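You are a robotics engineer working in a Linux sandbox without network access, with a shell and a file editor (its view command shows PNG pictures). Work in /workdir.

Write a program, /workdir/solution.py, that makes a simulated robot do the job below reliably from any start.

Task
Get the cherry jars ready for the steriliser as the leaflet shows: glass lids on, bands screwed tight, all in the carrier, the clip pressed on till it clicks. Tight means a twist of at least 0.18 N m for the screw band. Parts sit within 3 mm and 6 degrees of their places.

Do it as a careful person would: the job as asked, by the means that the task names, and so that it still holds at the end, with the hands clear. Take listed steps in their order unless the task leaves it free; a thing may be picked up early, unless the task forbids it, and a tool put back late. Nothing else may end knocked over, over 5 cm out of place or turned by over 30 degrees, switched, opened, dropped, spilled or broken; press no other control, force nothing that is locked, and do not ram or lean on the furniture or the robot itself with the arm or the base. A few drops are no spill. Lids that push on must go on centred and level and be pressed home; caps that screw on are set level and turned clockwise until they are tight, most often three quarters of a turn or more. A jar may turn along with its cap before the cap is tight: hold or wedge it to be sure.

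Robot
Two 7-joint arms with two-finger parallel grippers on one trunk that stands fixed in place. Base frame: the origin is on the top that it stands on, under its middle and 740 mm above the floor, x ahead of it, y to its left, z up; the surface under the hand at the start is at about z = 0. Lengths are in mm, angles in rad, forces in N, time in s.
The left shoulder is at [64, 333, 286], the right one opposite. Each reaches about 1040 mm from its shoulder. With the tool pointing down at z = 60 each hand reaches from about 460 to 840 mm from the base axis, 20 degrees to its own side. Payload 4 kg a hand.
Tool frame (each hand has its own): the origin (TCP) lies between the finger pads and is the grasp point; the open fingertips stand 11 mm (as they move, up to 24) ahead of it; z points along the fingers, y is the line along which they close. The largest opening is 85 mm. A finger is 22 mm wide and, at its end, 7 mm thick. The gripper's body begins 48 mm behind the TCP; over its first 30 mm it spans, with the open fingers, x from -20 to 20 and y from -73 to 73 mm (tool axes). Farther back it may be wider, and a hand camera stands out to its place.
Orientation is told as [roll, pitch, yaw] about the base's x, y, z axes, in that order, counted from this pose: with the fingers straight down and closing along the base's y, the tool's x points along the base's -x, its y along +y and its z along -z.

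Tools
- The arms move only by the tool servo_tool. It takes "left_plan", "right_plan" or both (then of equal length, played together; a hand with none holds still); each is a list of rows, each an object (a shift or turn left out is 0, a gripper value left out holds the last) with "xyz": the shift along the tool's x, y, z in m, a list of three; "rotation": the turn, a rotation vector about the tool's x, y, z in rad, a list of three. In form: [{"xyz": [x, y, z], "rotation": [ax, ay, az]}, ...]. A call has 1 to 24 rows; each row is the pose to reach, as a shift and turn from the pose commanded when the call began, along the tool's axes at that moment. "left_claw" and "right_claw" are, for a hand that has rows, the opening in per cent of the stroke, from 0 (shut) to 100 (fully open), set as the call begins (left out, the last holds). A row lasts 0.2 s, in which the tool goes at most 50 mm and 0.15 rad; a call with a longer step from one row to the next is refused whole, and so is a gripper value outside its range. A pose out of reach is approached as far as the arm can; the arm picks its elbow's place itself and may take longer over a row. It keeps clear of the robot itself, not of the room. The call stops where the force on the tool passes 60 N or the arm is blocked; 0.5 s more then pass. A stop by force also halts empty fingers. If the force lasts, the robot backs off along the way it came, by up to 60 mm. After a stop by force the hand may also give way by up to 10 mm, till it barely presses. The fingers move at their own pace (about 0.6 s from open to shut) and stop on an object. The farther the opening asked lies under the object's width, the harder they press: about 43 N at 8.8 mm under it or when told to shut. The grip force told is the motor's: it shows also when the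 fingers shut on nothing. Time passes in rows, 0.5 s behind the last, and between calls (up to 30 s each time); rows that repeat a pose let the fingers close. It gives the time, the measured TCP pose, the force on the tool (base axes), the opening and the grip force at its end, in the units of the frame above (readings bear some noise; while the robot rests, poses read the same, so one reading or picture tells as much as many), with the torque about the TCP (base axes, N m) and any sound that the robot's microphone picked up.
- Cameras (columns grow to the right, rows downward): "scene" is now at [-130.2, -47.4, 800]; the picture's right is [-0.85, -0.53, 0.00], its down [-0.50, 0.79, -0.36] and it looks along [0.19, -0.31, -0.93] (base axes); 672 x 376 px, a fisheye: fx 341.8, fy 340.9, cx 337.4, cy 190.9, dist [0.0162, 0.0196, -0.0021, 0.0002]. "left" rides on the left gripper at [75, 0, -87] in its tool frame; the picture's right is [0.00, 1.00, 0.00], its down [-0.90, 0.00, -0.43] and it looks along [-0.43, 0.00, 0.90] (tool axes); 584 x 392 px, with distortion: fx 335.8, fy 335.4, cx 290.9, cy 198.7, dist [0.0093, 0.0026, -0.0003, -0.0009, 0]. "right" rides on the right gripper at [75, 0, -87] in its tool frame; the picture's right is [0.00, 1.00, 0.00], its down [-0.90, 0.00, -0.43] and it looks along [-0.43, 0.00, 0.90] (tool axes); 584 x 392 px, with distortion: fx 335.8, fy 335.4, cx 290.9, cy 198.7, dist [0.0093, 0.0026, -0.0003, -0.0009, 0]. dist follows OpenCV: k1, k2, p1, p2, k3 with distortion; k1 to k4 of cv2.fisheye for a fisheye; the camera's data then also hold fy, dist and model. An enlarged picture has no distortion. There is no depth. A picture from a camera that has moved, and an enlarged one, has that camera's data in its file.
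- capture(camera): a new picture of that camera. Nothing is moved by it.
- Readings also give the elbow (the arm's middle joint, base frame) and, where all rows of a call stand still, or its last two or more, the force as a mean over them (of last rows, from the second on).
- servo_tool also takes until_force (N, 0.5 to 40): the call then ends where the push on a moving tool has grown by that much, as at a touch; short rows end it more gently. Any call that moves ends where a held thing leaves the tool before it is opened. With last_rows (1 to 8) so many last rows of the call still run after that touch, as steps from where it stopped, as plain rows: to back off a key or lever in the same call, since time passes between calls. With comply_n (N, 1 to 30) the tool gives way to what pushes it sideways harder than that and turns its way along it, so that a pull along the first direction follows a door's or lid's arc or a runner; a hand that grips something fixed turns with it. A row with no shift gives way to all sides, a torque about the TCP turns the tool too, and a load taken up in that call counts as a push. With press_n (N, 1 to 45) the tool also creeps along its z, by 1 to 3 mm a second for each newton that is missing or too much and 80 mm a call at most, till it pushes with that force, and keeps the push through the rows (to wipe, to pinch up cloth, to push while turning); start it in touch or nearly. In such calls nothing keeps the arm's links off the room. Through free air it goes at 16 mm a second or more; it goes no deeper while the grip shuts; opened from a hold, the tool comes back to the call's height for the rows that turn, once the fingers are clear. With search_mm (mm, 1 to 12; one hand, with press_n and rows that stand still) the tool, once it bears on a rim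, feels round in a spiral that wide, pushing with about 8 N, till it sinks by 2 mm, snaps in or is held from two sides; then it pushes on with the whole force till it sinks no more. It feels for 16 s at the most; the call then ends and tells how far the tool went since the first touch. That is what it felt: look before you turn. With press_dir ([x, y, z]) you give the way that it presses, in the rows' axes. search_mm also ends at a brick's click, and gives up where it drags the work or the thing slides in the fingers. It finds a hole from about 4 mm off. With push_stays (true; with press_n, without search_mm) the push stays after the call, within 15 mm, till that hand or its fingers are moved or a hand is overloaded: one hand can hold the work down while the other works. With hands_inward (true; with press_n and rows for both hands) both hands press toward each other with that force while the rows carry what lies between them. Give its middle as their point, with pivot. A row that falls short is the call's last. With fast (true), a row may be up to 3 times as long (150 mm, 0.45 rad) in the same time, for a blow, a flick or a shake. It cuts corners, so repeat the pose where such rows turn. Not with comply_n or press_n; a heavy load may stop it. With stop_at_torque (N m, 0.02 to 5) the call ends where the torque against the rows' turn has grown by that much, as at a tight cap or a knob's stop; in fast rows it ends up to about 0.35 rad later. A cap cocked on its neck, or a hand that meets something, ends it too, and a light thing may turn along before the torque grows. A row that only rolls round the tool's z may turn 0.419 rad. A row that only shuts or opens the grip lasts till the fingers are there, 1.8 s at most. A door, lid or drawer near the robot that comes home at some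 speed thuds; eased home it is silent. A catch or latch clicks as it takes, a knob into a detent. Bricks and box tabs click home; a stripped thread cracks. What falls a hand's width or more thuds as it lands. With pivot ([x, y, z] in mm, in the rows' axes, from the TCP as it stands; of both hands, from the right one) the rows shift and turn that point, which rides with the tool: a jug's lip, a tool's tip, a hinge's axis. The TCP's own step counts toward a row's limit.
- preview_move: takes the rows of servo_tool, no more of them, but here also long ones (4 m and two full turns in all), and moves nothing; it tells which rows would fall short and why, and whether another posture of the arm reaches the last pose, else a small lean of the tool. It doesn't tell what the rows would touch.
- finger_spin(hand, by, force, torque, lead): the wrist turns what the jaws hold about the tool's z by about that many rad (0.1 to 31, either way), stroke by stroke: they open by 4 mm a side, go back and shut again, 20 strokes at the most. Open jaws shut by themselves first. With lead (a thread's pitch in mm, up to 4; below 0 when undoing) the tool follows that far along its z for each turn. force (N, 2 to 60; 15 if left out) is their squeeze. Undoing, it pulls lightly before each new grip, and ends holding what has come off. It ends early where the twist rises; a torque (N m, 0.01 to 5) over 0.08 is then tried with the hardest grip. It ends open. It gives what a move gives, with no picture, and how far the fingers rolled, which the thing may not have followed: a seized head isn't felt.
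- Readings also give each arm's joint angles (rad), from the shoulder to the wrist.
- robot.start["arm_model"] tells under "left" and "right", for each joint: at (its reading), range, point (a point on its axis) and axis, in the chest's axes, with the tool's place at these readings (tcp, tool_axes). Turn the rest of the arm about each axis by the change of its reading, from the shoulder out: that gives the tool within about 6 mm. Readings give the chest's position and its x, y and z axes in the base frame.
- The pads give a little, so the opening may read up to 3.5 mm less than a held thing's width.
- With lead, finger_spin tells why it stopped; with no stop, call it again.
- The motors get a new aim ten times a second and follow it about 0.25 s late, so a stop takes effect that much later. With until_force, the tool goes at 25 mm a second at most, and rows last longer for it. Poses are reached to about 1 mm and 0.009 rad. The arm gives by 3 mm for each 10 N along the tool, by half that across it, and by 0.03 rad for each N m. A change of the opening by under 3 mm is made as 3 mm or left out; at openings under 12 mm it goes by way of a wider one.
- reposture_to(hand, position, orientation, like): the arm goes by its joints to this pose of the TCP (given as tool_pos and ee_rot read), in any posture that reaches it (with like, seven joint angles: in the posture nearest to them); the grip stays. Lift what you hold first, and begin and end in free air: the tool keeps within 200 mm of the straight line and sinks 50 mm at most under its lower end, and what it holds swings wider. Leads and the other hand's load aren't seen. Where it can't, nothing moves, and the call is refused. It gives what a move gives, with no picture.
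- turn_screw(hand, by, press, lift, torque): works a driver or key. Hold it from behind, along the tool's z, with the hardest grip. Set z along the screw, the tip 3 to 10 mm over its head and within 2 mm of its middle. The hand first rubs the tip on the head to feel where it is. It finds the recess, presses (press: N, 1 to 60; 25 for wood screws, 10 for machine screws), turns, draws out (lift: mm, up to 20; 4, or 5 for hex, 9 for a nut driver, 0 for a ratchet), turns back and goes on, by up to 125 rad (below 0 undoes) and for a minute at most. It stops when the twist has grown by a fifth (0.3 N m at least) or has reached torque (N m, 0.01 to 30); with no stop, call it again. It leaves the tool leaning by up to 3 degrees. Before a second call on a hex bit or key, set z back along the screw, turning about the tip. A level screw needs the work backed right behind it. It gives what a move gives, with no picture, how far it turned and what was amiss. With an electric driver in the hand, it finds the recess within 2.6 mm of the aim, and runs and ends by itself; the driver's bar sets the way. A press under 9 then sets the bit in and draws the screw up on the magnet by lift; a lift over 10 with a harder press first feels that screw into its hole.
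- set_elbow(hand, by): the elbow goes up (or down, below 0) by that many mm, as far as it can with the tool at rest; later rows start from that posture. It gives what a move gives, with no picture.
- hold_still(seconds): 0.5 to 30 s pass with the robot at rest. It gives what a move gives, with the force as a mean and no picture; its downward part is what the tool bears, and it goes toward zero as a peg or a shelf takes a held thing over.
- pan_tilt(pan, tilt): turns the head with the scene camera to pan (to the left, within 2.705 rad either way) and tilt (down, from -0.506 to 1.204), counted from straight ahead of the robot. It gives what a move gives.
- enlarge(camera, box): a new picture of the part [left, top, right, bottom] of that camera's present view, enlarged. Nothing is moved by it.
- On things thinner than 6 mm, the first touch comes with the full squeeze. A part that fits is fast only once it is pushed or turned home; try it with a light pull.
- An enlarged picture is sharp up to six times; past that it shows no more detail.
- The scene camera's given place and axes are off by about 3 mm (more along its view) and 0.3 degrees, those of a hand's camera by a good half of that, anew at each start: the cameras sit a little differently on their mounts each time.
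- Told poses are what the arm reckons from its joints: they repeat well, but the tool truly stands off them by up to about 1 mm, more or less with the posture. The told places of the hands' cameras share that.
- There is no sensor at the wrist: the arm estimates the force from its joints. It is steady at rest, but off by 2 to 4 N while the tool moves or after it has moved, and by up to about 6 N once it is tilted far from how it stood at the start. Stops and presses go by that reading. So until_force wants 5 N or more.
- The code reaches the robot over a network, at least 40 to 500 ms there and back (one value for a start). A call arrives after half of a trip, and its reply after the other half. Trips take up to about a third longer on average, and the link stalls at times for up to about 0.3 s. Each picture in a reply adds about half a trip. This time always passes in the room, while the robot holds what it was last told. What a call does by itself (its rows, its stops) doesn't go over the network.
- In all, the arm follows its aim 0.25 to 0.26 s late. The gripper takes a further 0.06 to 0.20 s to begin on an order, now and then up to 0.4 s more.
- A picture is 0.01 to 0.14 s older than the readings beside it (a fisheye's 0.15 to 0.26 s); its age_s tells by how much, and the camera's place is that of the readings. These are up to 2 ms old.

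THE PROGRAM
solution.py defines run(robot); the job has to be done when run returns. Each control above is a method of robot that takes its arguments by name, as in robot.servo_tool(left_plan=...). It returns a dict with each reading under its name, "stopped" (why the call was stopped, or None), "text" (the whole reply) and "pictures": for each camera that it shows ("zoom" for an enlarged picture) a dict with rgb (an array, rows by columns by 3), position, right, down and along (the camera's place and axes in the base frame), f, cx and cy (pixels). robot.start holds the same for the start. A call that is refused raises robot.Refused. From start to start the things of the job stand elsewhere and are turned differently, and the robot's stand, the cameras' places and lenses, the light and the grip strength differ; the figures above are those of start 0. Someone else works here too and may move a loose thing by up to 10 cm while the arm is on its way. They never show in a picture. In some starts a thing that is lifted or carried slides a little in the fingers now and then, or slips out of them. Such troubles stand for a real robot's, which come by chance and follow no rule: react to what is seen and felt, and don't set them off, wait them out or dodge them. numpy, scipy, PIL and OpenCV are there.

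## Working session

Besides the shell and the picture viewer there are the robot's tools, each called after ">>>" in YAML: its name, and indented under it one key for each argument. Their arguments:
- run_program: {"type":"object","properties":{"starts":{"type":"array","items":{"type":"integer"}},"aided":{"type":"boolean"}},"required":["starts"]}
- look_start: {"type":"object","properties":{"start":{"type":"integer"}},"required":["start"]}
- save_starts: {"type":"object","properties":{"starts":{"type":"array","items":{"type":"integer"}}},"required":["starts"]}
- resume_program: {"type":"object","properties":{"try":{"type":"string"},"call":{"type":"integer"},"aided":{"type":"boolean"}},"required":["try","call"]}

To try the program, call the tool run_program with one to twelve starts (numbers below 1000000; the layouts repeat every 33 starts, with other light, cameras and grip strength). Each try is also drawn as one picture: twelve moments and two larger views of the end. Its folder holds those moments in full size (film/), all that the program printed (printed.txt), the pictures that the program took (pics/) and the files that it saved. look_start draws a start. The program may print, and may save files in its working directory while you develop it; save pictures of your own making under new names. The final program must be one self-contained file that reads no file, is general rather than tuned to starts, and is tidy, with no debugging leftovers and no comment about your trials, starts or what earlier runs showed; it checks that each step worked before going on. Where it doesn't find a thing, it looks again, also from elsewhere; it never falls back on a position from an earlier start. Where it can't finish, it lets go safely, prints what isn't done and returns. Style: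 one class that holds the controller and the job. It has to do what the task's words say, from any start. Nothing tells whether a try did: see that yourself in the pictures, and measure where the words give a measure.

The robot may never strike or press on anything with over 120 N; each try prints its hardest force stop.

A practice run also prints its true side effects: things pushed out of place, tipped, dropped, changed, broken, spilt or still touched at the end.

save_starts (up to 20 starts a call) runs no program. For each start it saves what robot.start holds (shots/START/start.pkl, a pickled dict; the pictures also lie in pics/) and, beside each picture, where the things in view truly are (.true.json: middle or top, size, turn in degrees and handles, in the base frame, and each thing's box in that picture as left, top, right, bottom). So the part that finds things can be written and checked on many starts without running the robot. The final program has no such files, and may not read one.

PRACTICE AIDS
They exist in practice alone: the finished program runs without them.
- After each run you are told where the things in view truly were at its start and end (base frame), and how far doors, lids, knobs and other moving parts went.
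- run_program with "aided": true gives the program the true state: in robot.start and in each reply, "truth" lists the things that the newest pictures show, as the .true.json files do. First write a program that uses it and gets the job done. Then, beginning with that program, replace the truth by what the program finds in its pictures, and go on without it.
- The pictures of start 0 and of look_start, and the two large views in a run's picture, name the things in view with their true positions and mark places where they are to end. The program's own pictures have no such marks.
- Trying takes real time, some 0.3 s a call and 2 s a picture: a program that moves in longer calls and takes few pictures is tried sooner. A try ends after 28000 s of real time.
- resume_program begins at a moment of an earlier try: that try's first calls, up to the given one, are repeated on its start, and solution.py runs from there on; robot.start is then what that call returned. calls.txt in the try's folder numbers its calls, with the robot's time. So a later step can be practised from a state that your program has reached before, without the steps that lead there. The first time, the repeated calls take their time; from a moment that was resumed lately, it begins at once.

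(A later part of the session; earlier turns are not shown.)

```bash
cd /workdir && ls && wc -l src/*.py dev/*.py
```

```text
bak
dev
pics
runs
shots
solution.py
src
start0
   134 src/a_head.py
   158 src/b_kin.py
   245 src/c_plan.py
   133 src/d_move.py
   205 src/e_see.py
   151 src/e_survey.py
   330 src/f_job.py
    47 dev/aided.py
    41 dev/data.py
     9 dev/ed.py
    21 dev/evalcand.py
    45 dev/evalfit.py
    25 dev/evalsurvey.py
    29 dev/grid.py
     8 dev/hs.py
    99 dev/lib.py
    35 dev/log.py
    71 dev/mock.py
    12 dev/mont.py
    14 dev/mt.py
    21 dev/off.py
    11 dev/pinv.py
    32 dev/plotl.py
    11 dev/sh.py
     9 dev/show.py
    18 dev/stats.py
    18 dev/tfall.py
    10 dev/tile.py
    42 dev/tplan.py
    40 dev/watch.py
    31 dev/x_turn.py
  2055 total
```

```bash
cd /workdir && cat src/a_head.py src/b_kin.py
```

```text
"""Gets the cherry jars ready for the steriliser.

The order is the leaflet's: jars into the carrier's rings, glass lids on, bands
screwed tight, clip pressed onto the post. Lengths are in mm, angles in rad.
A pose is (x, y, z, yaw, lean): the fingers always close along a level line, and
the hand may lean about that line.
"""
import itertools
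import re
from types import SimpleNamespace

import cv2
import numpy as np
from scipy.sparse.csgraph import dijkstra
from scipy.spatial.transform import Rotation

SIDE = {"left": 1, "right": -1}
OTHER = {"left": "right", "right": "left"}
DOWN = np.diag([-1.0, 1.0, -1.0])
UP = np.array([0.0, 0.0, 1.0, 0.0, 0.0])
TURN = np.array([0.0, 0.0, 0.0, 1.0, 0.0])
YAWS = np.arange(24) * np.pi / 12
# The hand's lean as it takes a part and as it puts it down.
LEANS = [(lean, lean) for lean in (0, 0.17, -0.17, 0.33, -0.33)]
RELAY_LEANS = [(lean, lean) for lean in (0, 0.3, -0.3, 0.55, -0.55, 0.7, -0.7)]
QUARTER_TURNS = [(-0.2, 1.37), (-0.5, 1.07), (-0.78, 0.79), (0.6, -0.97), (0.9, -0.67)]

# nip: height of the grip above the part's foot; depth: how far ahead of the TCP that lies;
# seat: height of the part's foot once it is set on its place.
KINDS = {
    "jar": SimpleNamespace(radius=26.0, height=78.0, width=52.0, nip=42.0, depth=8.0, seat=4.0),
    "lid": SimpleNamespace(radius=23.0, height=14.0, width=46.0, nip=11.5, depth=16.0, seat=76.0),
    "band": SimpleNamespace(radius=27.5, height=21.0, width=54.0, nip=13.0, depth=14.0, seat=77.0),
    "clip": SimpleNamespace(radius=52.0, height=28.0, width=27.0, nip=18.0, depth=14.5, seat=92.5),
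}
# How a part may lie after a fall. turns: the leans that tip it so far that it comes to rest on its
# next face; rest: the height of the grip when it is let go.
FALLEN = {
    "lying jar": SimpleNamespace(radius=44.0, height=52.0, width=52.0, nip=26.0, depth=8.0,
                                 rest=39.0, turns=QUARTER_TURNS),
    "upturned jar": SimpleNamespace(radius=26.0, height=78.0, width=52.0, nip=44.0, depth=8.0,
                                    rest=26.0, turns=QUARTER_TURNS),
    "upturned lid": SimpleNamespace(radius=23.0, height=14.0, width=46.0, nip=14.2, depth=11.0,
                                    rest=19.0, turns=[(-0.8, 1.18)]),
    "lying band": SimpleNamespace(radius=29.0, height=55.0, width=54.0, nip=27.0, depth=10.0,
                                  rest=18.0, turns=[(-0.1, 1.05), (-0.5, 0.85), (-0.8, 0.6), (0.45, -0.8), (0.8, -0.6)]),
    "upturned band": SimpleNamespace(radius=27.5, height=21.0, width=54.0, nip=14.5, depth=11.0,
                                     rest=27.0, turns=[(-0.88, 1.27), (-0.6, 0.97)]),
}
SHAPES = KINDS | FALLEN
RING_SPOTS = 47.5 * np.array([(np.cos(angle), np.sin(angle), 0) for angle in np.radians([0, 120, 240])])
BAND_DOWN = 71.0
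PITCH = 4.0
GIVE = 0.33
HOVER = 90.0
CARRY_HEIGHTS = (128.0, 170.0, 230.0, 300.0)
FREE_Z = 200.0
# Ranges of turn for a hand on a band, counted from facing the carrier's post: middle and half width.
STROKES = ((0, 0.8), (0.2, 0.6), (-0.2, 0.6), (0.45, 0.4), (-0.45, 0.4), (0, 0.4), (0.7, 0.25), (-0.7, 0.25))
STROKE_LEANS = ((0,), (0.17, -0.17), (0.33, -0.33))
TIGHT_STROKE = 0.25
TIGHT_TORQUE = 0.75
NUDGES = [(0, 0), (0, 0), (2.2, 0), (-2.2, 0), (0, 2), (0, -2), (4.5, 0), (-4.5, 0)]

# The rigid part of a hand as balls in its tool frame: x, y, z, radius.
HAND_BALLS = np.array(
    [(0, y, -68, 21) for y in (-12, 12)]
    + [(0, 0, z, 39) for z in (-115, -150, -190, -230, -270)]
    + [(-41, y, z, 14) for y in (-8, 8) for z in (-91, -110)]
    + [(81, y, -101, 19) for y in (-8, 8)]
    + [(55, y, -155, 25) for y in (-26, 0, 26)]
    + [(52, 0, -118, 15), (0, 0, -309, 52)], float)
# The camera mast's bracket, pole and head as rods: one end, the other end, radius.
MAST_RODS = [((5, 0, 135), (-140, 0, 150), 40), ((-45, 0, 150), (-165, 0, 750), 32),
             ((-120, -40, 790), (-120, 40, 790), 70)]
MAST_FOOT = (-30, 0, 52, 120)
LEAFLET = SimpleNamespace(depth=193.0, height=265.0, slant=0.47)
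FURNITURE_TOP = 300.0
UNSEEN = (0, 0, 1e4, LEAFLET.height)

# Edges of an open finger's pad in the tool frame, each from one end to the other.
PAD_EDGES = [((11.3, 43.7, 5.7), (11.3, 43.7, -24)), ((11.3, 48.6, -3), (11.3, 48.6, -24)),
             ((11.3, 43, 7.5), (11.3, 48, 7.5)), ((11.3, 44, -26.3), (11.3, 48, -26.3)),
             ((6, 42.3, 8.5), (-7, 42.3, 8.5))]
# The circles that show as edges: radius, height, and seen on the near side (1), the far side (-1) or both.
RIMS = {
    "jar": [(19, 65.6, -1), (19.3, 77.5, 1), (23.1, 63.7, 1), (25.8, 2, 1)],
    "mouth": [(19, 65.6, -1), (19.3, 77.5, 1), (23.1, 63.7, 1)],
    "lid": [(23, 11.8, -1), (23.2, 8.3, 1)],
    "band": [(16.6, 20.8, 0), (25.9, 21, 0), (27.2, 0, 1)],
    "clip": [(4.3, 28, 0), (13.5, 28, 0), (44, 3, 0), (51.5, 3, 0)],
    "carrier": [(83.6, 11.3, 0), (87, 11.3, 0)],
    "ring": [(28.5, 21, 0), (31.5, 21, 0)],
}
# What a close picture must show of an upright thing: the contrast of its edges,
# and the share of a colour on a circle of that radius at that height.
TOPS = {"jar": (0.45, 0.7, "red", 16, 50), "mouth": (0.5, 0.35, "red", 12, 64), "lid": (0.33, 0.7, "pale", 17, 14),
        "band": (0.5, 0.7, "brass", 21.5, 21), "clip": (0.5, 0.55, "red", 9, 28)}
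# The colours by which a thing is known, each on a circle: colour, radius, height, shift toward the camera.
SIGNS = {
    "jar": [("red", 8, 35, 12), ("fruit", 12, 68, 0)],
    "lid": [("pale", 8, 14, 0), ("pale", 17, 14, 0)],
    "band": [("brass", 21.5, 21, 0), ("dark", 11, 21, 0)],
    "clip": [("red", 9, 28, 0), ("grey", 47.5, 3, 0)],
    "carrier": [("grey", 78, 12, 0), ("grey", 66, 12, 0)],
}
CELL = 10.0
CELLS = np.stack(np.meshgrid(np.arange(-600, 1100, CELL), np.arange(-1000, 1200, CELL), 0), -1)[:, :, 0]
VANTAGES = (0.3, 1.9, -0.4)
CIRCLE = np.c_[np.cos(np.arange(48) * np.pi / 24), np.sin(np.arange(48) * np.pi / 24), np.zeros(48)]
# From the logarithms of red, green and blue to warmth, greenness and lightness.
TINTS = np.array([[1, -1 / 2, 1 / 3], [0, 1, 1 / 3], [-1, -1 / 2, 1 / 3]], np.float32)


class JarPacker:
    """The controller and the job."""

    def __init__(self, robot):
        self.robot = robot
        self.state = dict(robot.start)
        self.arms = {hand: self.read_arm(robot.start["arm_model"][hand]) for hand in SIDE}
        self.parked = {hand: self.posture(hand, self.park_pose(hand)[None])[0] for hand in SIDE}
        self.aims = {hand: self.tool(hand) for hand in SIDE}
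        self.mounts = {hand: np.zeros(3) for hand in SIDE}
        self.busy = None
        self.sounds = []
        self.misses = []
        self.loose = []
        self.leaflets = []
        self.clutter = [UNSEEN]
        self.table = self.carrier = None
        self.clip_on = self.dropped = False
        self.rings = [SimpleNamespace(at=None, holds=[], seat=0.0, tight=False) for _ in range(3)]

    # ------------------------------------------------------------------ kinematics

    def read_arm(self, model):
        """The arm's joints in the base frame."""
        chest = np.array(self.state["chest position"], float)
        points = np.array(model["point"], float) + chest
        axes = np.array(model["axis"], float)
        axes /= np.linalg.norm(axes, axis=1, keepdims=True)
        return SimpleNamespace(
            points=points, axes=axes, skew=np.cross(np.eye(3)[None], axes[:, None]),
            at=np.array(model["at"], float), limits=np.array(model["range"], float),
            tcp=np.array(model["tcp"]) + chest,
            tool=Rotation.from_matrix(np.array(model["tool_axes"]).T).as_matrix(),
            shoulder=np.r_[points[0, :2], points[1, 2]], links=(420.8, 314.3, 309.5))

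    @staticmethod
    def wrap(angle):
        return (angle + np.pi) % (2 * np.pi) - np.pi

    @staticmethod
    def frame(pose):
        """The tool's axes, as columns, at these poses."""
        c, s = np.cos(pose[..., 3]), np.sin(pose[..., 3])
        cl, sl = np.cos(pose[..., 4]), np.sin(pose[..., 4])
        rows = [[-c * cl, -s, -c * sl], [-s * cl, c, -s * sl], [sl, 0 * c, -cl]]
        return np.stack([np.stack(row, -1) for row in rows], -2)

    def chain(self, hand, q):
        """Joint points, joint axes, TCP and tool axes for a batch of postures."""
        arm = self.arms[hand]
        turn, shift = np.tile(np.eye(3), (len(q), 1, 1)), np.zeros((len(q), 3))
        points, axes = [], []
        for point, axis, skew, angle in zip(arm.points, arm.axes, arm.skew, (q - arm.at).T):
            points.append(turn @ point + shift)
            axes.append(turn @ axis)
            angle = angle[:, None, None]
            turn = turn @ (np.eye(3) + np.sin(angle) * skew + (1 - np.cos(angle)) * (skew @ skew))
            shift = points[-1] - turn @ point
        return np.stack(points, 1), np.stack(axes, 1), turn @ arm.tcp + shift, turn @ arm.tool

    def pursue(self, hand, q, poses, steps):
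        """Goes to the poses with the least joint motion, as the arm's servo does."""
        wanted = self.frame(poses)
        for _ in range(steps):
            points, axes, tcp, tool = self.chain(hand, q)
            error = np.c_[(poses[:, :3] - tcp) / 300, np.cross(tool, wanted, axis=1).sum(2) / 2]
            jac = np.concatenate([np.cross(axes, tcp[:, None] - points) / 300, axes], 2)
            gram = jac.transpose(0, 2, 1) @ jac + 1e-4 * np.eye(6)
            q = q + np.clip((jac @ np.linalg.solve(gram, error[..., None]))[..., 0], -0.4, 0.4)
        return q, np.linalg.norm(error, axis=1)

    def posture(self, hand, poses, bend=1):
        """Elbow-up postures for these poses, with the wrist bent down (1) or up (-1)."""
        arm, side, tool = self.arms[hand], SIDE[hand], self.frame(poses)
        upper, fore, last = arm.links
        x, y, z = (poses[:, :3] - last * tool[..., 2] - arm.shoulder).T
        cosine = (x * x + y * y + z * z - upper ** 2 - fore ** 2) / (2 * upper * fore)
        elbow, swing = np.arccos(np.clip(cosine, -1, 1)), np.arctan2(y, x)
        pitch = np.arctan2(np.hypot(x, y), z) - np.arctan2(
            fore * np.sin(elbow), upper + fore * np.cos(elbow))
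        forearm = Rotation.from_euler("ZY", np.c_[swing, pitch + elbow]).as_matrix()
        m = forearm.transpose(0, 2, 1) @ tool * [-1, -1, 1]
        q = np.c_[-side * swing, pitch, 0 * x, elbow,
                  side * np.arctan2(bend * m[:, 1, 2], bend * m[:, 0, 2]),
                  bend * np.arccos(np.clip(m[:, 2, 2], -1, 1)),
                  side * np.arctan2(bend * m[:, 2, 1], -bend * m[:, 2, 0])]
        return self.pursue(hand, q, poses, 3)[0]

    def park_pose(self, hand, swing=1.12, reach=400.0):
        """Out of the way and in line with the head's view, with the hand's camera looking down."""
        swing *= SIDE[hand]
        place = self.arms[hand].shoulder[:2] + reach * np.array([np.cos(swing), np.sin(swing)])
        return np.r_[place, 430.0, swing + np.pi, 0.0]

    # ------------------------------------------------------------------ clearance

    @staticmethod
    def tip(opening):
        """How far the fingertips stand ahead of the TCP."""
        return 11 + 13.5 * np.sqrt(max(0.0, 1 - (opening / 85) ** 2))

    def balls(self, hand, q, opening):
        """The hand, forearm and upper arm as balls: centres per posture, and radii."""
        tip, pad = self.tip(opening), opening / 2
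        finger = [(x, pad + 6.5, tip - back, 7) for x in (-5, 5) for back in (7, 18, 30)]
        finger += [(0, pad + 16, tip - 47, 16), (0, pad / 2 + 35, tip / 2 - 64, 17), (0, 54, -82, 17)]
        own = np.vstack([finger, np.array(finger) * [1, -1, 1, 1], HAND_BALLS])
        points, _, tcp, tool = self.chain(hand, q)
        share = np.linspace(0.2, 1, 5)[:, None]
        links = [points[:, a, None] * (1 - share) + points[:, b, None] * share for a, b in ((5, 3), (3, 1))]
        centres = np.concatenate([tcp[:, None] + own[:, :3] @ tool.transpose(0, 2, 1)] + links, 1)
        return centres, np.r_[own[:, 3], [48] * 5, [54] * 5]

    def columns(self, skip=()):
        """What stands on the table as upright cylinders with a margin: x, y, radius, top."""
        found = [MAST_FOOT, *self.clutter, *((*arm.shoulder[:2], 56, 290) for arm in self.arms.values())]
        for part in self.loose:
            if not any(part is other for other in skip):
                shape = SHAPES[part.shape]
                found.append((*part.at[:2], shape.radius + 5, part.at[2] + shape.height + 4))
        if self.carrier is not None:
            found += [(*self.carrier[:2], 85, 16), (*self.carrier[:2], 8, 94), (*self.carrier[:2], 5, 115)]
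            for ring in self.rings:
                filled = ring.holds and not any(ring is other for other in skip)
                found.append((*ring.at, 29, 84 + 8 * (len(ring.holds) - 1)) if filled else (*ring.at, 31, 25))
        return np.array(found, float)

    def distance(self, points, skip=()):
        """How far these points are from everything but the arms and the table."""
        columns = self.columns(skip)
        x, y, z = (points[..., i, None] for i in range(3))
        aside, above = np.hypot(x - columns[:, 0], y - columns[:, 1]) - columns[:, 2], z - columns[:, 3]
        outside = np.hypot(np.maximum(aside, 0), np.maximum(above, 0))
        least = (outside + np.minimum(np.maximum(aside, above), 0)).min(-1)
        shoulders = [(arm.shoulder - [0, 0, 75], arm.shoulder, 68) for arm in self.arms.values()]
        for start, end, radius in MAST_RODS + shoulders:
            offset, rod = points - start, np.subtract(end, start)
            along = np.clip(offset @ rod / (rod @ rod), 0, 1)
            least = np.minimum(least, np.linalg.norm(offset - along[..., None] * rod, axis=-1) - radius)
        for x0, y0, facing, half in self.leaflets:
            c, s = np.cos(facing), np.sin(facing)
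            dx, dy, z = points[..., 0] - x0, points[..., 1] - y0, points[..., 2]
            deep, wide = dx * c + dy * s, np.abs(dy * c - dx * s) - half
            face = z * np.sin(LEAFLET.slant) - deep * np.cos(LEAFLET.slant)
            section = np.max([face, deep - LEAFLET.depth, z - LEAFLET.height], 0)
            beyond = np.maximum(LEAFLET.depth + 10 - deep, z - FURNITURE_TOP)
            least = np.min([least, np.hypot(np.maximum(section, 0), np.maximum(wide, 0)) - 12, beyond], 0)
        return least

    def margin(self, hand, q, opening, skip=(), other=None):
        """Room to spare in mm for each posture; a joint's nearness to its stop counts too."""
        centres, radii = self.balls(hand, q, opening)
        room = (self.distance(centres[:, :-3], skip) - radii[:-3]).min(1)
        room = np.minimum(room, 8 * ((centres[..., 2] - radii)[:, :-10].min(1) - 1))
        theirs, sizes = other or self.balls(OTHER[hand], self.parked[OTHER[hand]][None], 85)
        pairs = ((centres, radii, theirs, sizes + 3),
                 (centres[:, :-11], radii[:-11], centres[:, -5:], radii[-5:] + 8))
        for first, first_radii, second, second_radii in pairs:
            squares = (first ** 2).sum(-1)[..., None] + (second ** 2).sum(-1)[:, None]
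            apart = np.sqrt(np.abs(squares - 2 * first @ second.transpose(0, 2, 1)))
            room = np.minimum(room, (apart - first_radii[:, None] - second_radii).min((1, 2)))
        limits = self.arms[hand].limits
        slack = np.minimum(q - limits[:, 0], limits[:, 1] - q) - [0.1, 0.1, 0.1, 0.05, 0.1, 0.08, 0.1]
        return np.min([room, 200 * slack.min(1), 200 * (q[:, 3] - 0.3)], 0)

    def rehearse(self, hand, q, paths, opening, skip=(), other=None, grace=0.0):
        """Plays a batch of paths in the model; gives each one's least margin and last posture."""
        least = np.full(len(paths), 30.0)
        for poses in paths.transpose(1, 0, 2):
            alive = least > 0
            if not alive.any():
                break
            q = q.copy()
            q[alive], error = self.pursue(hand, q[alive], poses[alive], 3)
            room = self.margin(hand, q[alive], opening, skip, other) + grace
            least[alive] = np.minimum(least[alive], np.where(error < 0.02, room, -1))
        return least, q
```

```bash
cd /workdir && cat src/c_plan.py src/d_move.py
```

```text
    # ------------------------------------------------------------------ planning

    @staticmethod
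    def line(start, end, step=35.0, turn=0.12):
        """Poses from start (left out) to end, in short steps."""
        change = end - start
        count = max(np.linalg.norm(change[:3]) / step, np.linalg.norm(change[3:]) / turn, 1)
        return np.linspace(start, end, int(np.ceil(count)) + 1)[1:]

    def grip_pose(self, name, foot, yaw, lean):
        """Where the TCP is when it holds a part whose foot is at this place."""
        shape = SHAPES[name]
        pose = np.stack(np.broadcast_arrays(foot[0], foot[1], foot[2] + shape.nip + 3 * abs(lean), yaw, lean), -1)
        pose[..., :3] -= shape.depth * self.frame(pose)[..., 2]
        return pose

    def orbit(self, pose, angle, turn=0.12):
        """The path that turns a gripped band about its own axis; an angle above 0 is clockwise from above."""
        path = self.line(pose, pose - TURN * angle, turn=turn)
        path[:, :3] += KINDS["band"].depth * (self.frame(pose)[:, 2] - self.frame(path)[..., 2])
        return path

    def sweep(self, hand, start, end, bulge):
        """A level path round the arm's own base, which keeps the wrist's roll within its range."""
        arm = self.arms[hand]
        ends = np.array([start, end])
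        wrist = ends[:, :2] - arm.links[2] * self.frame(ends)[:, :2, 2] - arm.shoulder[:2]
        swing, reach = np.arctan2(wrist[:, 1], wrist[:, 0]), np.hypot(*wrist.T)
        roll = self.wrap(ends[:, 3] - swing - np.pi)
        swing, reach, roll, height, lean = np.linspace(*np.c_[swing, reach, roll, ends[:, 2], ends[:, 4]], 100).T
        reach += bulge * np.sin(np.linspace(0, np.pi, 100))
        path = np.c_[reach * np.cos(swing), reach * np.sin(swing), height, swing + roll, lean]
        path[:, 3] += start[3] - path[0, 3]
        path[:, :2] += arm.shoulder[:2] + arm.links[2] * self.frame(path)[:, :2, 2]
        steps = np.diff(path, axis=0, prepend=path[:1])
        rows = np.maximum(np.linalg.norm(steps[:, :3], axis=1) / 32, np.linalg.norm(steps[:, 3:], axis=1) / 0.1).cumsum()
        marks = np.linspace(0, rows[-1], int(rows[-1]) + 2)
        return np.array([np.interp(marks, rows, values) for values in path.T]).T

    def rate_columns(self, hand, poses, opening, skip):
        """Margins for coming straight down from free air to each of these poses."""
        entries = poses.copy()
        entries[:, 2] = np.maximum(poses[:, 2] + HOVER, FREE_Z)
        share = np.array([0, 0.4, 0.7, 0.85, 1])[:, None]
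        paths = entries[:, None] * (1 - share) + poses[:, None] * share
        return self.rehearse(hand, self.posture(hand, entries), paths, opening, skip)[0], entries

    def plan_carries(self, part, goals, leans):
        """Yields ways to take the part to one of the goals, the most comfortable first."""
        shape, options = SHAPES[part.shape], []
        for hand, (lean, tipped) in itertools.product(SIDE, leans):
            yaws = YAWS
            if part.shape.startswith("lying"):
                yaws = part.heading + np.array([0, np.pi])[[tipped <= lean, tipped >= lean]]
            takes = self.grip_pose(part.shape, part.at, yaws, lean)
            take_room, entries = self.rate_columns(hand, takes, shape.width + 20, [part])
            if take_room.max() <= 0:
                continue
            postures = self.posture(hand, entries)
            take_cost = 150 / (take_room.clip(0) + 2) + self.distaste(part.kind, part.at, yaws)
            for goal in goals:
                foot = goal.foot if tipped == lean else goal.foot + [0, 0, shape.rest - shape.nip]
                puts = self.grip_pose(part.shape, foot, goal.yaws, tipped)
                put_room, above = self.rate_columns(hand, puts, shape.width + 12, [part, goal.ring])
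                wrist_turns = np.abs(postures[:, None] - self.posture(hand, above))[..., [4, 6]].sum(2)
                cost = (take_cost[:, None] + 100 / (put_room.clip(0) + 2) + goal.costs
                        + 2 * wrist_turns + 50 * abs(lean) - 5 * lean + 3 * (hand != self.busy)
                        + np.linalg.norm(goal.foot - part.at) / 100 + self.distaste(part.kind, goal.foot, goal.yaws))
                cost[(take_room[:, None] <= 0) | (put_room <= 0)] = np.inf
                for flat in np.argsort(cost, axis=None)[:12:4]:
                    i, j = np.unravel_index(flat, cost.shape)
                    if np.isfinite(cost[i, j]):
                        options.append(SimpleNamespace(cost=cost[i, j], hand=hand, part=part, goal=goal,
                                                       entry=entries[i], q=postures[i], take=takes[i], put=puts[j]))
        options.sort(key=lambda plan: plan.cost)
        yield from (plan for plan in options[:10] if self.plan_lift(plan, CARRY_HEIGHTS[:2]))
        yield from filter(self.plan_lift, options)

    def plan_lift(self, plan, heights=CARRY_HEIGHTS):
        """Adds the lowest clear path from the grip to where the camera sees the goal past the part."""
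        hand, part, take, shape = plan.hand, plan.part, plan.take, SHAPES[plan.part.shape]
        room, q = self.rehearse(hand, plan.q[None], self.line(plan.entry, take)[None], shape.width + 20, [part])
        if room[0] <= 0:
            return False
        lookout = plan.put + UP * max(heights[0] - plan.goal.foot[2], HOVER)
        if part.shape in KINDS:
            back = 20 + (lookout[2] - plan.put[2]) * np.tan(lookout[4])
            lookout[:2] += back * np.array([np.cos(lookout[3]), np.sin(lookout[3])])
        for height, bulge in itertools.product(heights, (0, 50, -50, 110)):
            level = take[2] - part.at[2] + height
            arc = self.sweep(hand, *(np.r_[pose[:2], max(level, pose[2]), pose[3:]] for pose in (take, lookout)), bulge)
            stops = [arc[-1], *(np.r_[place, arc[-1, 3:]] for place in (
                lookout[:3], (*plan.put[:2], lookout[2]), plan.put[:3]))]
            legs = [self.line(take, arc[0]), arc[1:], *itertools.starmap(self.line, itertools.pairwise(stops))]
            load = arc[:, :3] + shape.depth * self.frame(arc)[..., 2]
            if (self.distance(load, [part]).min() > min(shape.radius, shape.nip) + 8
                    and self.rehearse(hand, q, np.vstack(legs)[None], shape.width + 4, [part, plan.goal.ring])[0][0] > 0):
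                plan.path = np.vstack(legs[:3])
                return True
        return False

    def missed(self, name, place):
        """The yaws at which taking or putting such a part has failed at this place."""
        return [pose[3] for kind, pose in self.misses if kind == name and np.linalg.norm(pose[:2] - place[:2]) < 30]

    def distaste(self, name, place, yaws):
        """The added cost of trying again what has failed."""
        return sum(20 * (abs(self.wrap(yaws - yaw)) < 0.4) for yaw in self.missed(name, place))

    def ring_goal(self, name, ring):
        """A place in the carrier. The fingers go past its post and the neighbouring jars."""
        inward = np.arctan2(*(self.carrier[:2] - ring.at)[::-1])
        offsets = np.linspace(-0.75, 0.75, 7)
        sides = (0,) if name == "jar" else (0, np.pi)
        yaws = np.concatenate([inward + side + offsets for side in sides])
        return SimpleNamespace(ring=ring, foot=np.r_[ring.at, KINDS[name].seat], yaws=yaws,
                               costs=np.tile(4 * abs(offsets), len(sides)))

    def post_goal(self):
        return SimpleNamespace(ring=None, foot=np.r_[self.carrier[:2], KINDS["clip"].seat], yaws=YAWS, costs=0)

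    def table_goals(self, part):
        """Free spots on the table that both hands reach upright."""
        x, y = np.meshgrid(np.arange(140.0, 560, 20), np.arange(-300.0, 301, 20))
        spots = np.c_[x.ravel(), y.ravel(), np.full(x.size, 5.0)]
        room = self.distance(spots, [part]) - SHAPES[part.shape].radius
        reach = np.array([np.hypot(*(spots - arm.shoulder)[:, :2].T) for arm in self.arms.values()])
        good = (room > 12) & (reach.min(0) > 280) & (reach.max(0) < 660) & self.on_table(spots, 70)
        cost = np.where(good, np.linalg.norm(spots - part.at, axis=1) / 10 - np.minimum(room, 45), np.inf)
        goals = []
        while len(goals) < 4 and np.isfinite(cost.min()):
            spot = spots[cost.argmin()]
            goals.append(SimpleNamespace(ring=None, foot=spot * [1, 1, 0], yaws=YAWS, costs=0))
            cost[np.linalg.norm(spots - spot, axis=1) < 70] = np.inf
        return goals

    def plan_strokes(self, ring, leans):
        """Grips on a band, each with the widest range of turn that is clear, the widest first."""
        inward = np.arctan2(*(self.carrier[:2] - ring.at)[::-1])
        found = []
        for hand, lean, side in itertools.product(SIDE, leans, (0, np.pi)):
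            for middle, half in STROKES:
                grip = self.grip_pose("band", np.r_[ring.at, BAND_DOWN], inward + side + middle, lean)
                entry = np.r_[grip[:2], FREE_Z, grip[3:]]
                there, back = (self.orbit(grip, angle, 0.25) for angle in (-half, half))
                path = np.vstack([self.line(entry, grip), there, there[::-1], back, back[::-1], grip])
                q = self.posture(hand, entry[None])
                room, low = self.rehearse(hand, q, path[None], 62, [ring])
                if room[0] > 0:
                    found.append(SimpleNamespace(hand=hand, entry=entry, q=q[0], grip=grip, low=low, half=half, path=path))
                    break
        return sorted(found, key=lambda top: (-top.half, top.hand != self.busy))

    def plan_twists(self, ring, leans):
        """Yields ways to tighten a band with one hand while the other holds the jar.

        Where the second hand can't get at the jar in its ring, the first one lifts it.
        """
        tops = self.plan_strokes(ring, leans)
        open_air = np.array([320.0, 0.0]) - ring.at
        for shift in (0, 0, 0), (0, 0, 50), (0, 0, 105), (0, 0, 160), (*(open_air / 2), 160), (*open_air, 160), (*open_air, 260):
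            options = []
            for top, roll in itertools.product(tops, (0, -0.5, 0.5, -1.1, 1.1)):
                if shift[2] == 0 and abs(roll) + TIGHT_STROKE > top.half:
                    continue
                raised, end = top.grip + UP * shift[2], top.grip + [*shift, 0, 0]
                lift = np.vstack([self.line(top.grip, raised), self.line(raised, end), self.orbit(end, roll - TIGHT_STROKE)])
                room, high = self.rehearse(top.hand, top.low, lift[None], 62, [ring])
                if room[0] <= 0:
                    continue
                turned = np.vstack([lift[-1], self.orbit(lift[-1], 2 * TIGHT_STROKE, 0.3)])
                stroke = self.pursue(top.hand, np.repeat(high, len(turned), 0), turned, 5)[0]
                if self.margin(top.hand, stroke, 62, [ring]).min() <= 0:
                    continue
                centres, radii = self.balls(top.hand, stroke, 62)
                swept = centres.reshape(1, -1, 3), np.tile(radii, len(stroke))
                for cost, hold in self.plan_holds(OTHER[top.hand], ring, np.add((*ring.at, 4), shift), swept):
                    cost += abs(roll) + 3 * (top.hand != self.busy)
                    options.append((cost, SimpleNamespace(top=top, lift=lift, hold=hold, shift=shift)))
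            for _, plan in sorted(options, key=lambda option: option[0])[:4]:
                helper = OTHER[plan.top.hand]
                waiting = self.balls(plan.top.hand, plan.top.q[None], 62)
                if self.plan_route(helper, self.parked[helper], plan.hold.q, waiting):
                    yield plan

    def plan_holds(self, hand, ring, foot, top):
        """Ways for this hand to take the body of a jar, whose foot is at that place, from the side."""
        leans = (1.15, 1.28, 1.45) + (-1.15, -1.4) * int(foot[2] > 100)
        yaw, lean = (grid.ravel() for grid in np.meshgrid(np.arange(36) * np.pi / 18, leans))
        grips = np.c_[np.tile(foot + [0, 0, 42 if foot[2] < 10 else 28], (len(yaw), 1)), yaw, lean]
        grips[:, :3] -= 4 * self.frame(grips)[..., 2]
        found = []
        for bend in (-1, 1):
            q = self.posture(hand, grips, bend)
            near = grips[(self.margin(hand, q, 70, [ring], top) > 0) & (q[:, 0] < 1.5)]
            if not len(near):
                continue
            backs = near.copy()
            backs[:, :3] -= 65 * self.frame(near)[..., 2]
            entries = backs.copy()
            entries[:, 2] = np.maximum(backs[:, 2], 180)
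            entries[:, :2] -= 50 * self.frame(near)[:, :2, 2]
            paths = np.concatenate([np.linspace(entries, backs, 5, axis=1), np.linspace(backs, near, 5, axis=1)[:, 1:]], 1)
            q = self.posture(hand, entries, bend)
            room = self.rehearse(hand, q, paths, 70, [ring], top)[0]
            for i in np.argsort(-room)[:2]:
                if room[i] > 2:
                    found.append((100 / (room[i] + 2) + np.abs(q[i] - self.parked[hand]).max(), SimpleNamespace(
                        entry=entries[i], q=q[i], back=backs[i], grip=near[i], room=room[i])))
        return found

    def plan_route(self, hand, start, goal, other):
        """Postures to pass on a clear way through joint space, or None."""
        def room(q):
            return np.minimum(self.margin(hand, q, 85, (), other), self.chain(hand, q)[2][:, 2] - floor)

        def penalty(a, b):
            rooms = room(np.linspace(a, b, 3 + int(np.abs(b - a).max() / 0.06)))
            least = rooms[1:-1].min() - min(0, rooms[0] - 2, rooms[-1] - 2)
            return 1e6 if least <= 0 else max(0.0, min(25, rooms[0], rooms[-1]) - least) / 3

        floor = min(FREE_Z, *self.chain(hand, np.array([start, goal]))[2][:, 2]) - 40
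        if penalty(start, goal) < 1:
            return [goal]
        random = np.random.default_rng(0)
        share = np.clip(random.uniform(-1.5, 2.5, (600, 1)) + random.normal(0, 0.7, (600, 7)), 0, 1)
        noise = random.normal([0, -0.5, 0, -0.2, 0, 0, 0], [0.3, 0.35, 0.1, 0.4, 0.3, 0.3, 0.2], (600, 7))
        nodes = start + share * (goal - start) + noise * random.uniform(0.2, 1.2, (600, 1))
        nodes = np.vstack([start, goal, nodes[room(nodes) > 25][:200]])
        costs = 1 + np.linalg.norm((nodes[:, None] - nodes) * [1.5, 1.5, 1, 1.2, 0.7, 0.7, 0.3], axis=2) ** 1.3
        checked = set()
        for _ in range(300):
            total, before = dijkstra(costs, indices=1, return_predecessors=True)
            if total[0] >= 1e6:
                break
            way = [0]
            while way[-1] != 1:
                way.append(before[way[-1]])
            fresh = [edge for edge in itertools.pairwise(way) if edge not in checked]
            if not fresh:
                return list(nodes[way[1:]])
            for a, b in fresh:
                checked.add((a, b))
                costs[a, b] = costs[b, a] = costs[a, b] + penalty(nodes[a], nodes[b])
        return None
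    # ------------------------------------------------------------------ motion

    def call(self, control, **arguments):
        """Uses one of the robot's controls and keeps its readings."""
        reply = getattr(self.robot, control)(**arguments)
        self.state.update(reply)
        self.sounds += re.findall("heard: (.*)", reply["text"])
        return reply

    def tool(self, hand):
        """The measured TCP and tool axes."""
        axes = Rotation.from_euler("xyz", self.state[hand + "_ee_rot"]).as_matrix() @ DOWN
        return np.array(self.state[hand + "_tool_pos"], float), axes

    def joints(self, hand):
        return np.array(self.state[hand + "_joint angles"], float)

    def pose(self, hand, like=None):
        """The pose last commanded, with its yaw counted like that of another pose."""
        tcp, axes = self.aims[hand]
        yaw = np.arctan2(-axes[0, 1], axes[1, 1])
        if like is not None:
            yaw = like[3] + self.wrap(yaw - like[3])
        return np.r_[tcp, yaw, np.arctan2(axes[2, 0], -axes[2, 2])]

    def rows(self, hand, places, frames):
        """TCP places and tool axes as the rows that the robot takes."""
        tcp, axes = self.aims[hand]
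        turns = Rotation.from_matrix(axes.T @ frames).as_rotvec()
        return {hand + "_plan": [{"xyz": shift.tolist(), "rotation": turn.tolist()}
                                 for shift, turn in zip((places - tcp) @ axes / 1000, turns)]}

    def follow(self, hand, path, frames=None, **options):
        """Plays a path and keeps track of the pose commanded. Gives the reason if it ended early."""
        frames = self.frame(path) if frames is None else frames
        for first in range(0, len(path), 24):
            places, turns = path[first:first + 24, :3], frames[first:first + 24]
            if "press_n" in options:
                options["press_dir"] = (-self.aims[hand][1][2]).tolist()
            try:
                reply = self.call("servo_tool", **self.rows(hand, places, turns), **options)
            except self.robot.Refused:
                return "refused"
            ended = reply["stopped"] or ("out of reach" if "out of reach" in reply["text"] else None)
            tcp, axes = self.tool(hand)
            if ended:
                self.aims[hand] = tcp, axes
                return ended
            aim = places[-1].copy()
            if "press_n" in options:
                aim[2] = tcp[2] - GIVE * options["press_n"]
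            elif np.linalg.norm(tcp - aim) > 2.5 and np.linalg.norm(self.state[hand + "_force"]) < 6:
                aim = tcp
            self.aims[hand] = aim, turns[-1]
        return None

    def move(self, hand, pose, step=35.0, **options):
        """Goes straight to a pose. Gives the reason if it ended early, else None."""
        return self.follow(hand, self.line(self.pose(hand, pose), pose, step), **options)

    def roll(self, hand, angle, **options):
        return self.follow(hand, self.orbit(self.pose(hand), angle), **options)

    def grip(self, hand, opening):
        """Sets the opening and gives the width that the fingers came to."""
        self.call("servo_tool", **{hand + "_plan": [{}], hand + "_claw": min(100.0, opening / 0.85)})
        return self.state[hand + "_width"]

    def holds(self, hand, name):
        """Whether the fingers are shut on such a part."""
        return abs(self.state[hand + "_width"] + 0.5 - KINDS[name].width) < 4

    def rise(self, hand, height):
        """Goes straight up to this height, if the hand is lower."""
        pose = self.pose(hand)
        if pose[2] > height - 1:
            return None
        path = self.line(pose, pose + UP * (height - pose[2]), 45.0)
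        return self.follow(hand, path, np.tile(self.aims[hand][1], (len(path), 1, 1)))

    def feel(self, hand, pose):
        """Goes slowly toward a pose till it touches something. Gives how far from the pose it ends."""
        self.move(hand, pose, 6.0, until_force=8)
        return np.linalg.norm(self.tool(hand)[0] - pose[:3])

    def reachable(self, hand, path):
        """Asks the robot whether it can follow this path from where the hand is."""
        poses = path[np.unique(np.linspace(0, len(path) - 1, 24).round().astype(int))]
        return "fall short" not in self.call("preview_move", **self.rows(hand, poses[:, :3], self.frame(poses)))["text"]

    def travel(self, hand, goal):
        """Takes an empty hand through free air to a posture. Tells whether it got there."""
        other = self.balls(OTHER[hand], self.joints(OTHER[hand])[None], 85)
        if np.abs(self.joints(hand) - goal).max() < 0.02:
            return True
        for height in (FREE_Z - 25, 300, 380):
            self.rise(hand, height)
            route = self.plan_route(hand, self.joints(hand), goal, other)
            if route is not None and all(self.swing(hand, via) for via in route):
                return True
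        return False

    def swing(self, hand, goal):
        """Goes straight through joint space, in pieces that the robot accepts."""
        start = self.joints(hand)
        share = np.linspace(0, 1, 9)[:, None]
        for pieces in range(1, 7):
            stops = np.linspace(start, goal, pieces + 1)
            ways = [self.chain(hand, a + share * (b - a))[2] for a, b in itertools.pairwise(stops)]
            if all(np.linalg.norm(way - way[0] - share * (way[-1] - way[0]), axis=1).max() < 150
                   and way[:, 2].min() > min(way[0, 2], way[-1, 2]) - 30 for way in ways):
                break
        for q, tcp, axes in zip(stops[1:], *self.chain(hand, stops[1:])[2:]):
            try:
                reply = self.call("reposture_to", hand=hand, position=tcp.tolist(), like=q.tolist(),
                                  orientation=Rotation.from_matrix(axes @ DOWN).as_euler("xyz").tolist())
            except self.robot.Refused:
                return False
            self.aims[hand] = self.tool(hand) if reply["stopped"] else (tcp, axes)
            if reply["stopped"]:
                return False
        return True

    def park(self, hand):
        if np.abs(self.joints(hand) - self.parked[hand]).max() > 0.15 and not self.travel(hand, self.parked[hand]):
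            raise RuntimeError(f"the {hand} arm finds no way out")

    def send(self, hand, q):
        """Parks the other arm and takes this one to a posture."""
        self.park(OTHER[hand])
        self.busy = hand
        return self.travel(hand, q)
```

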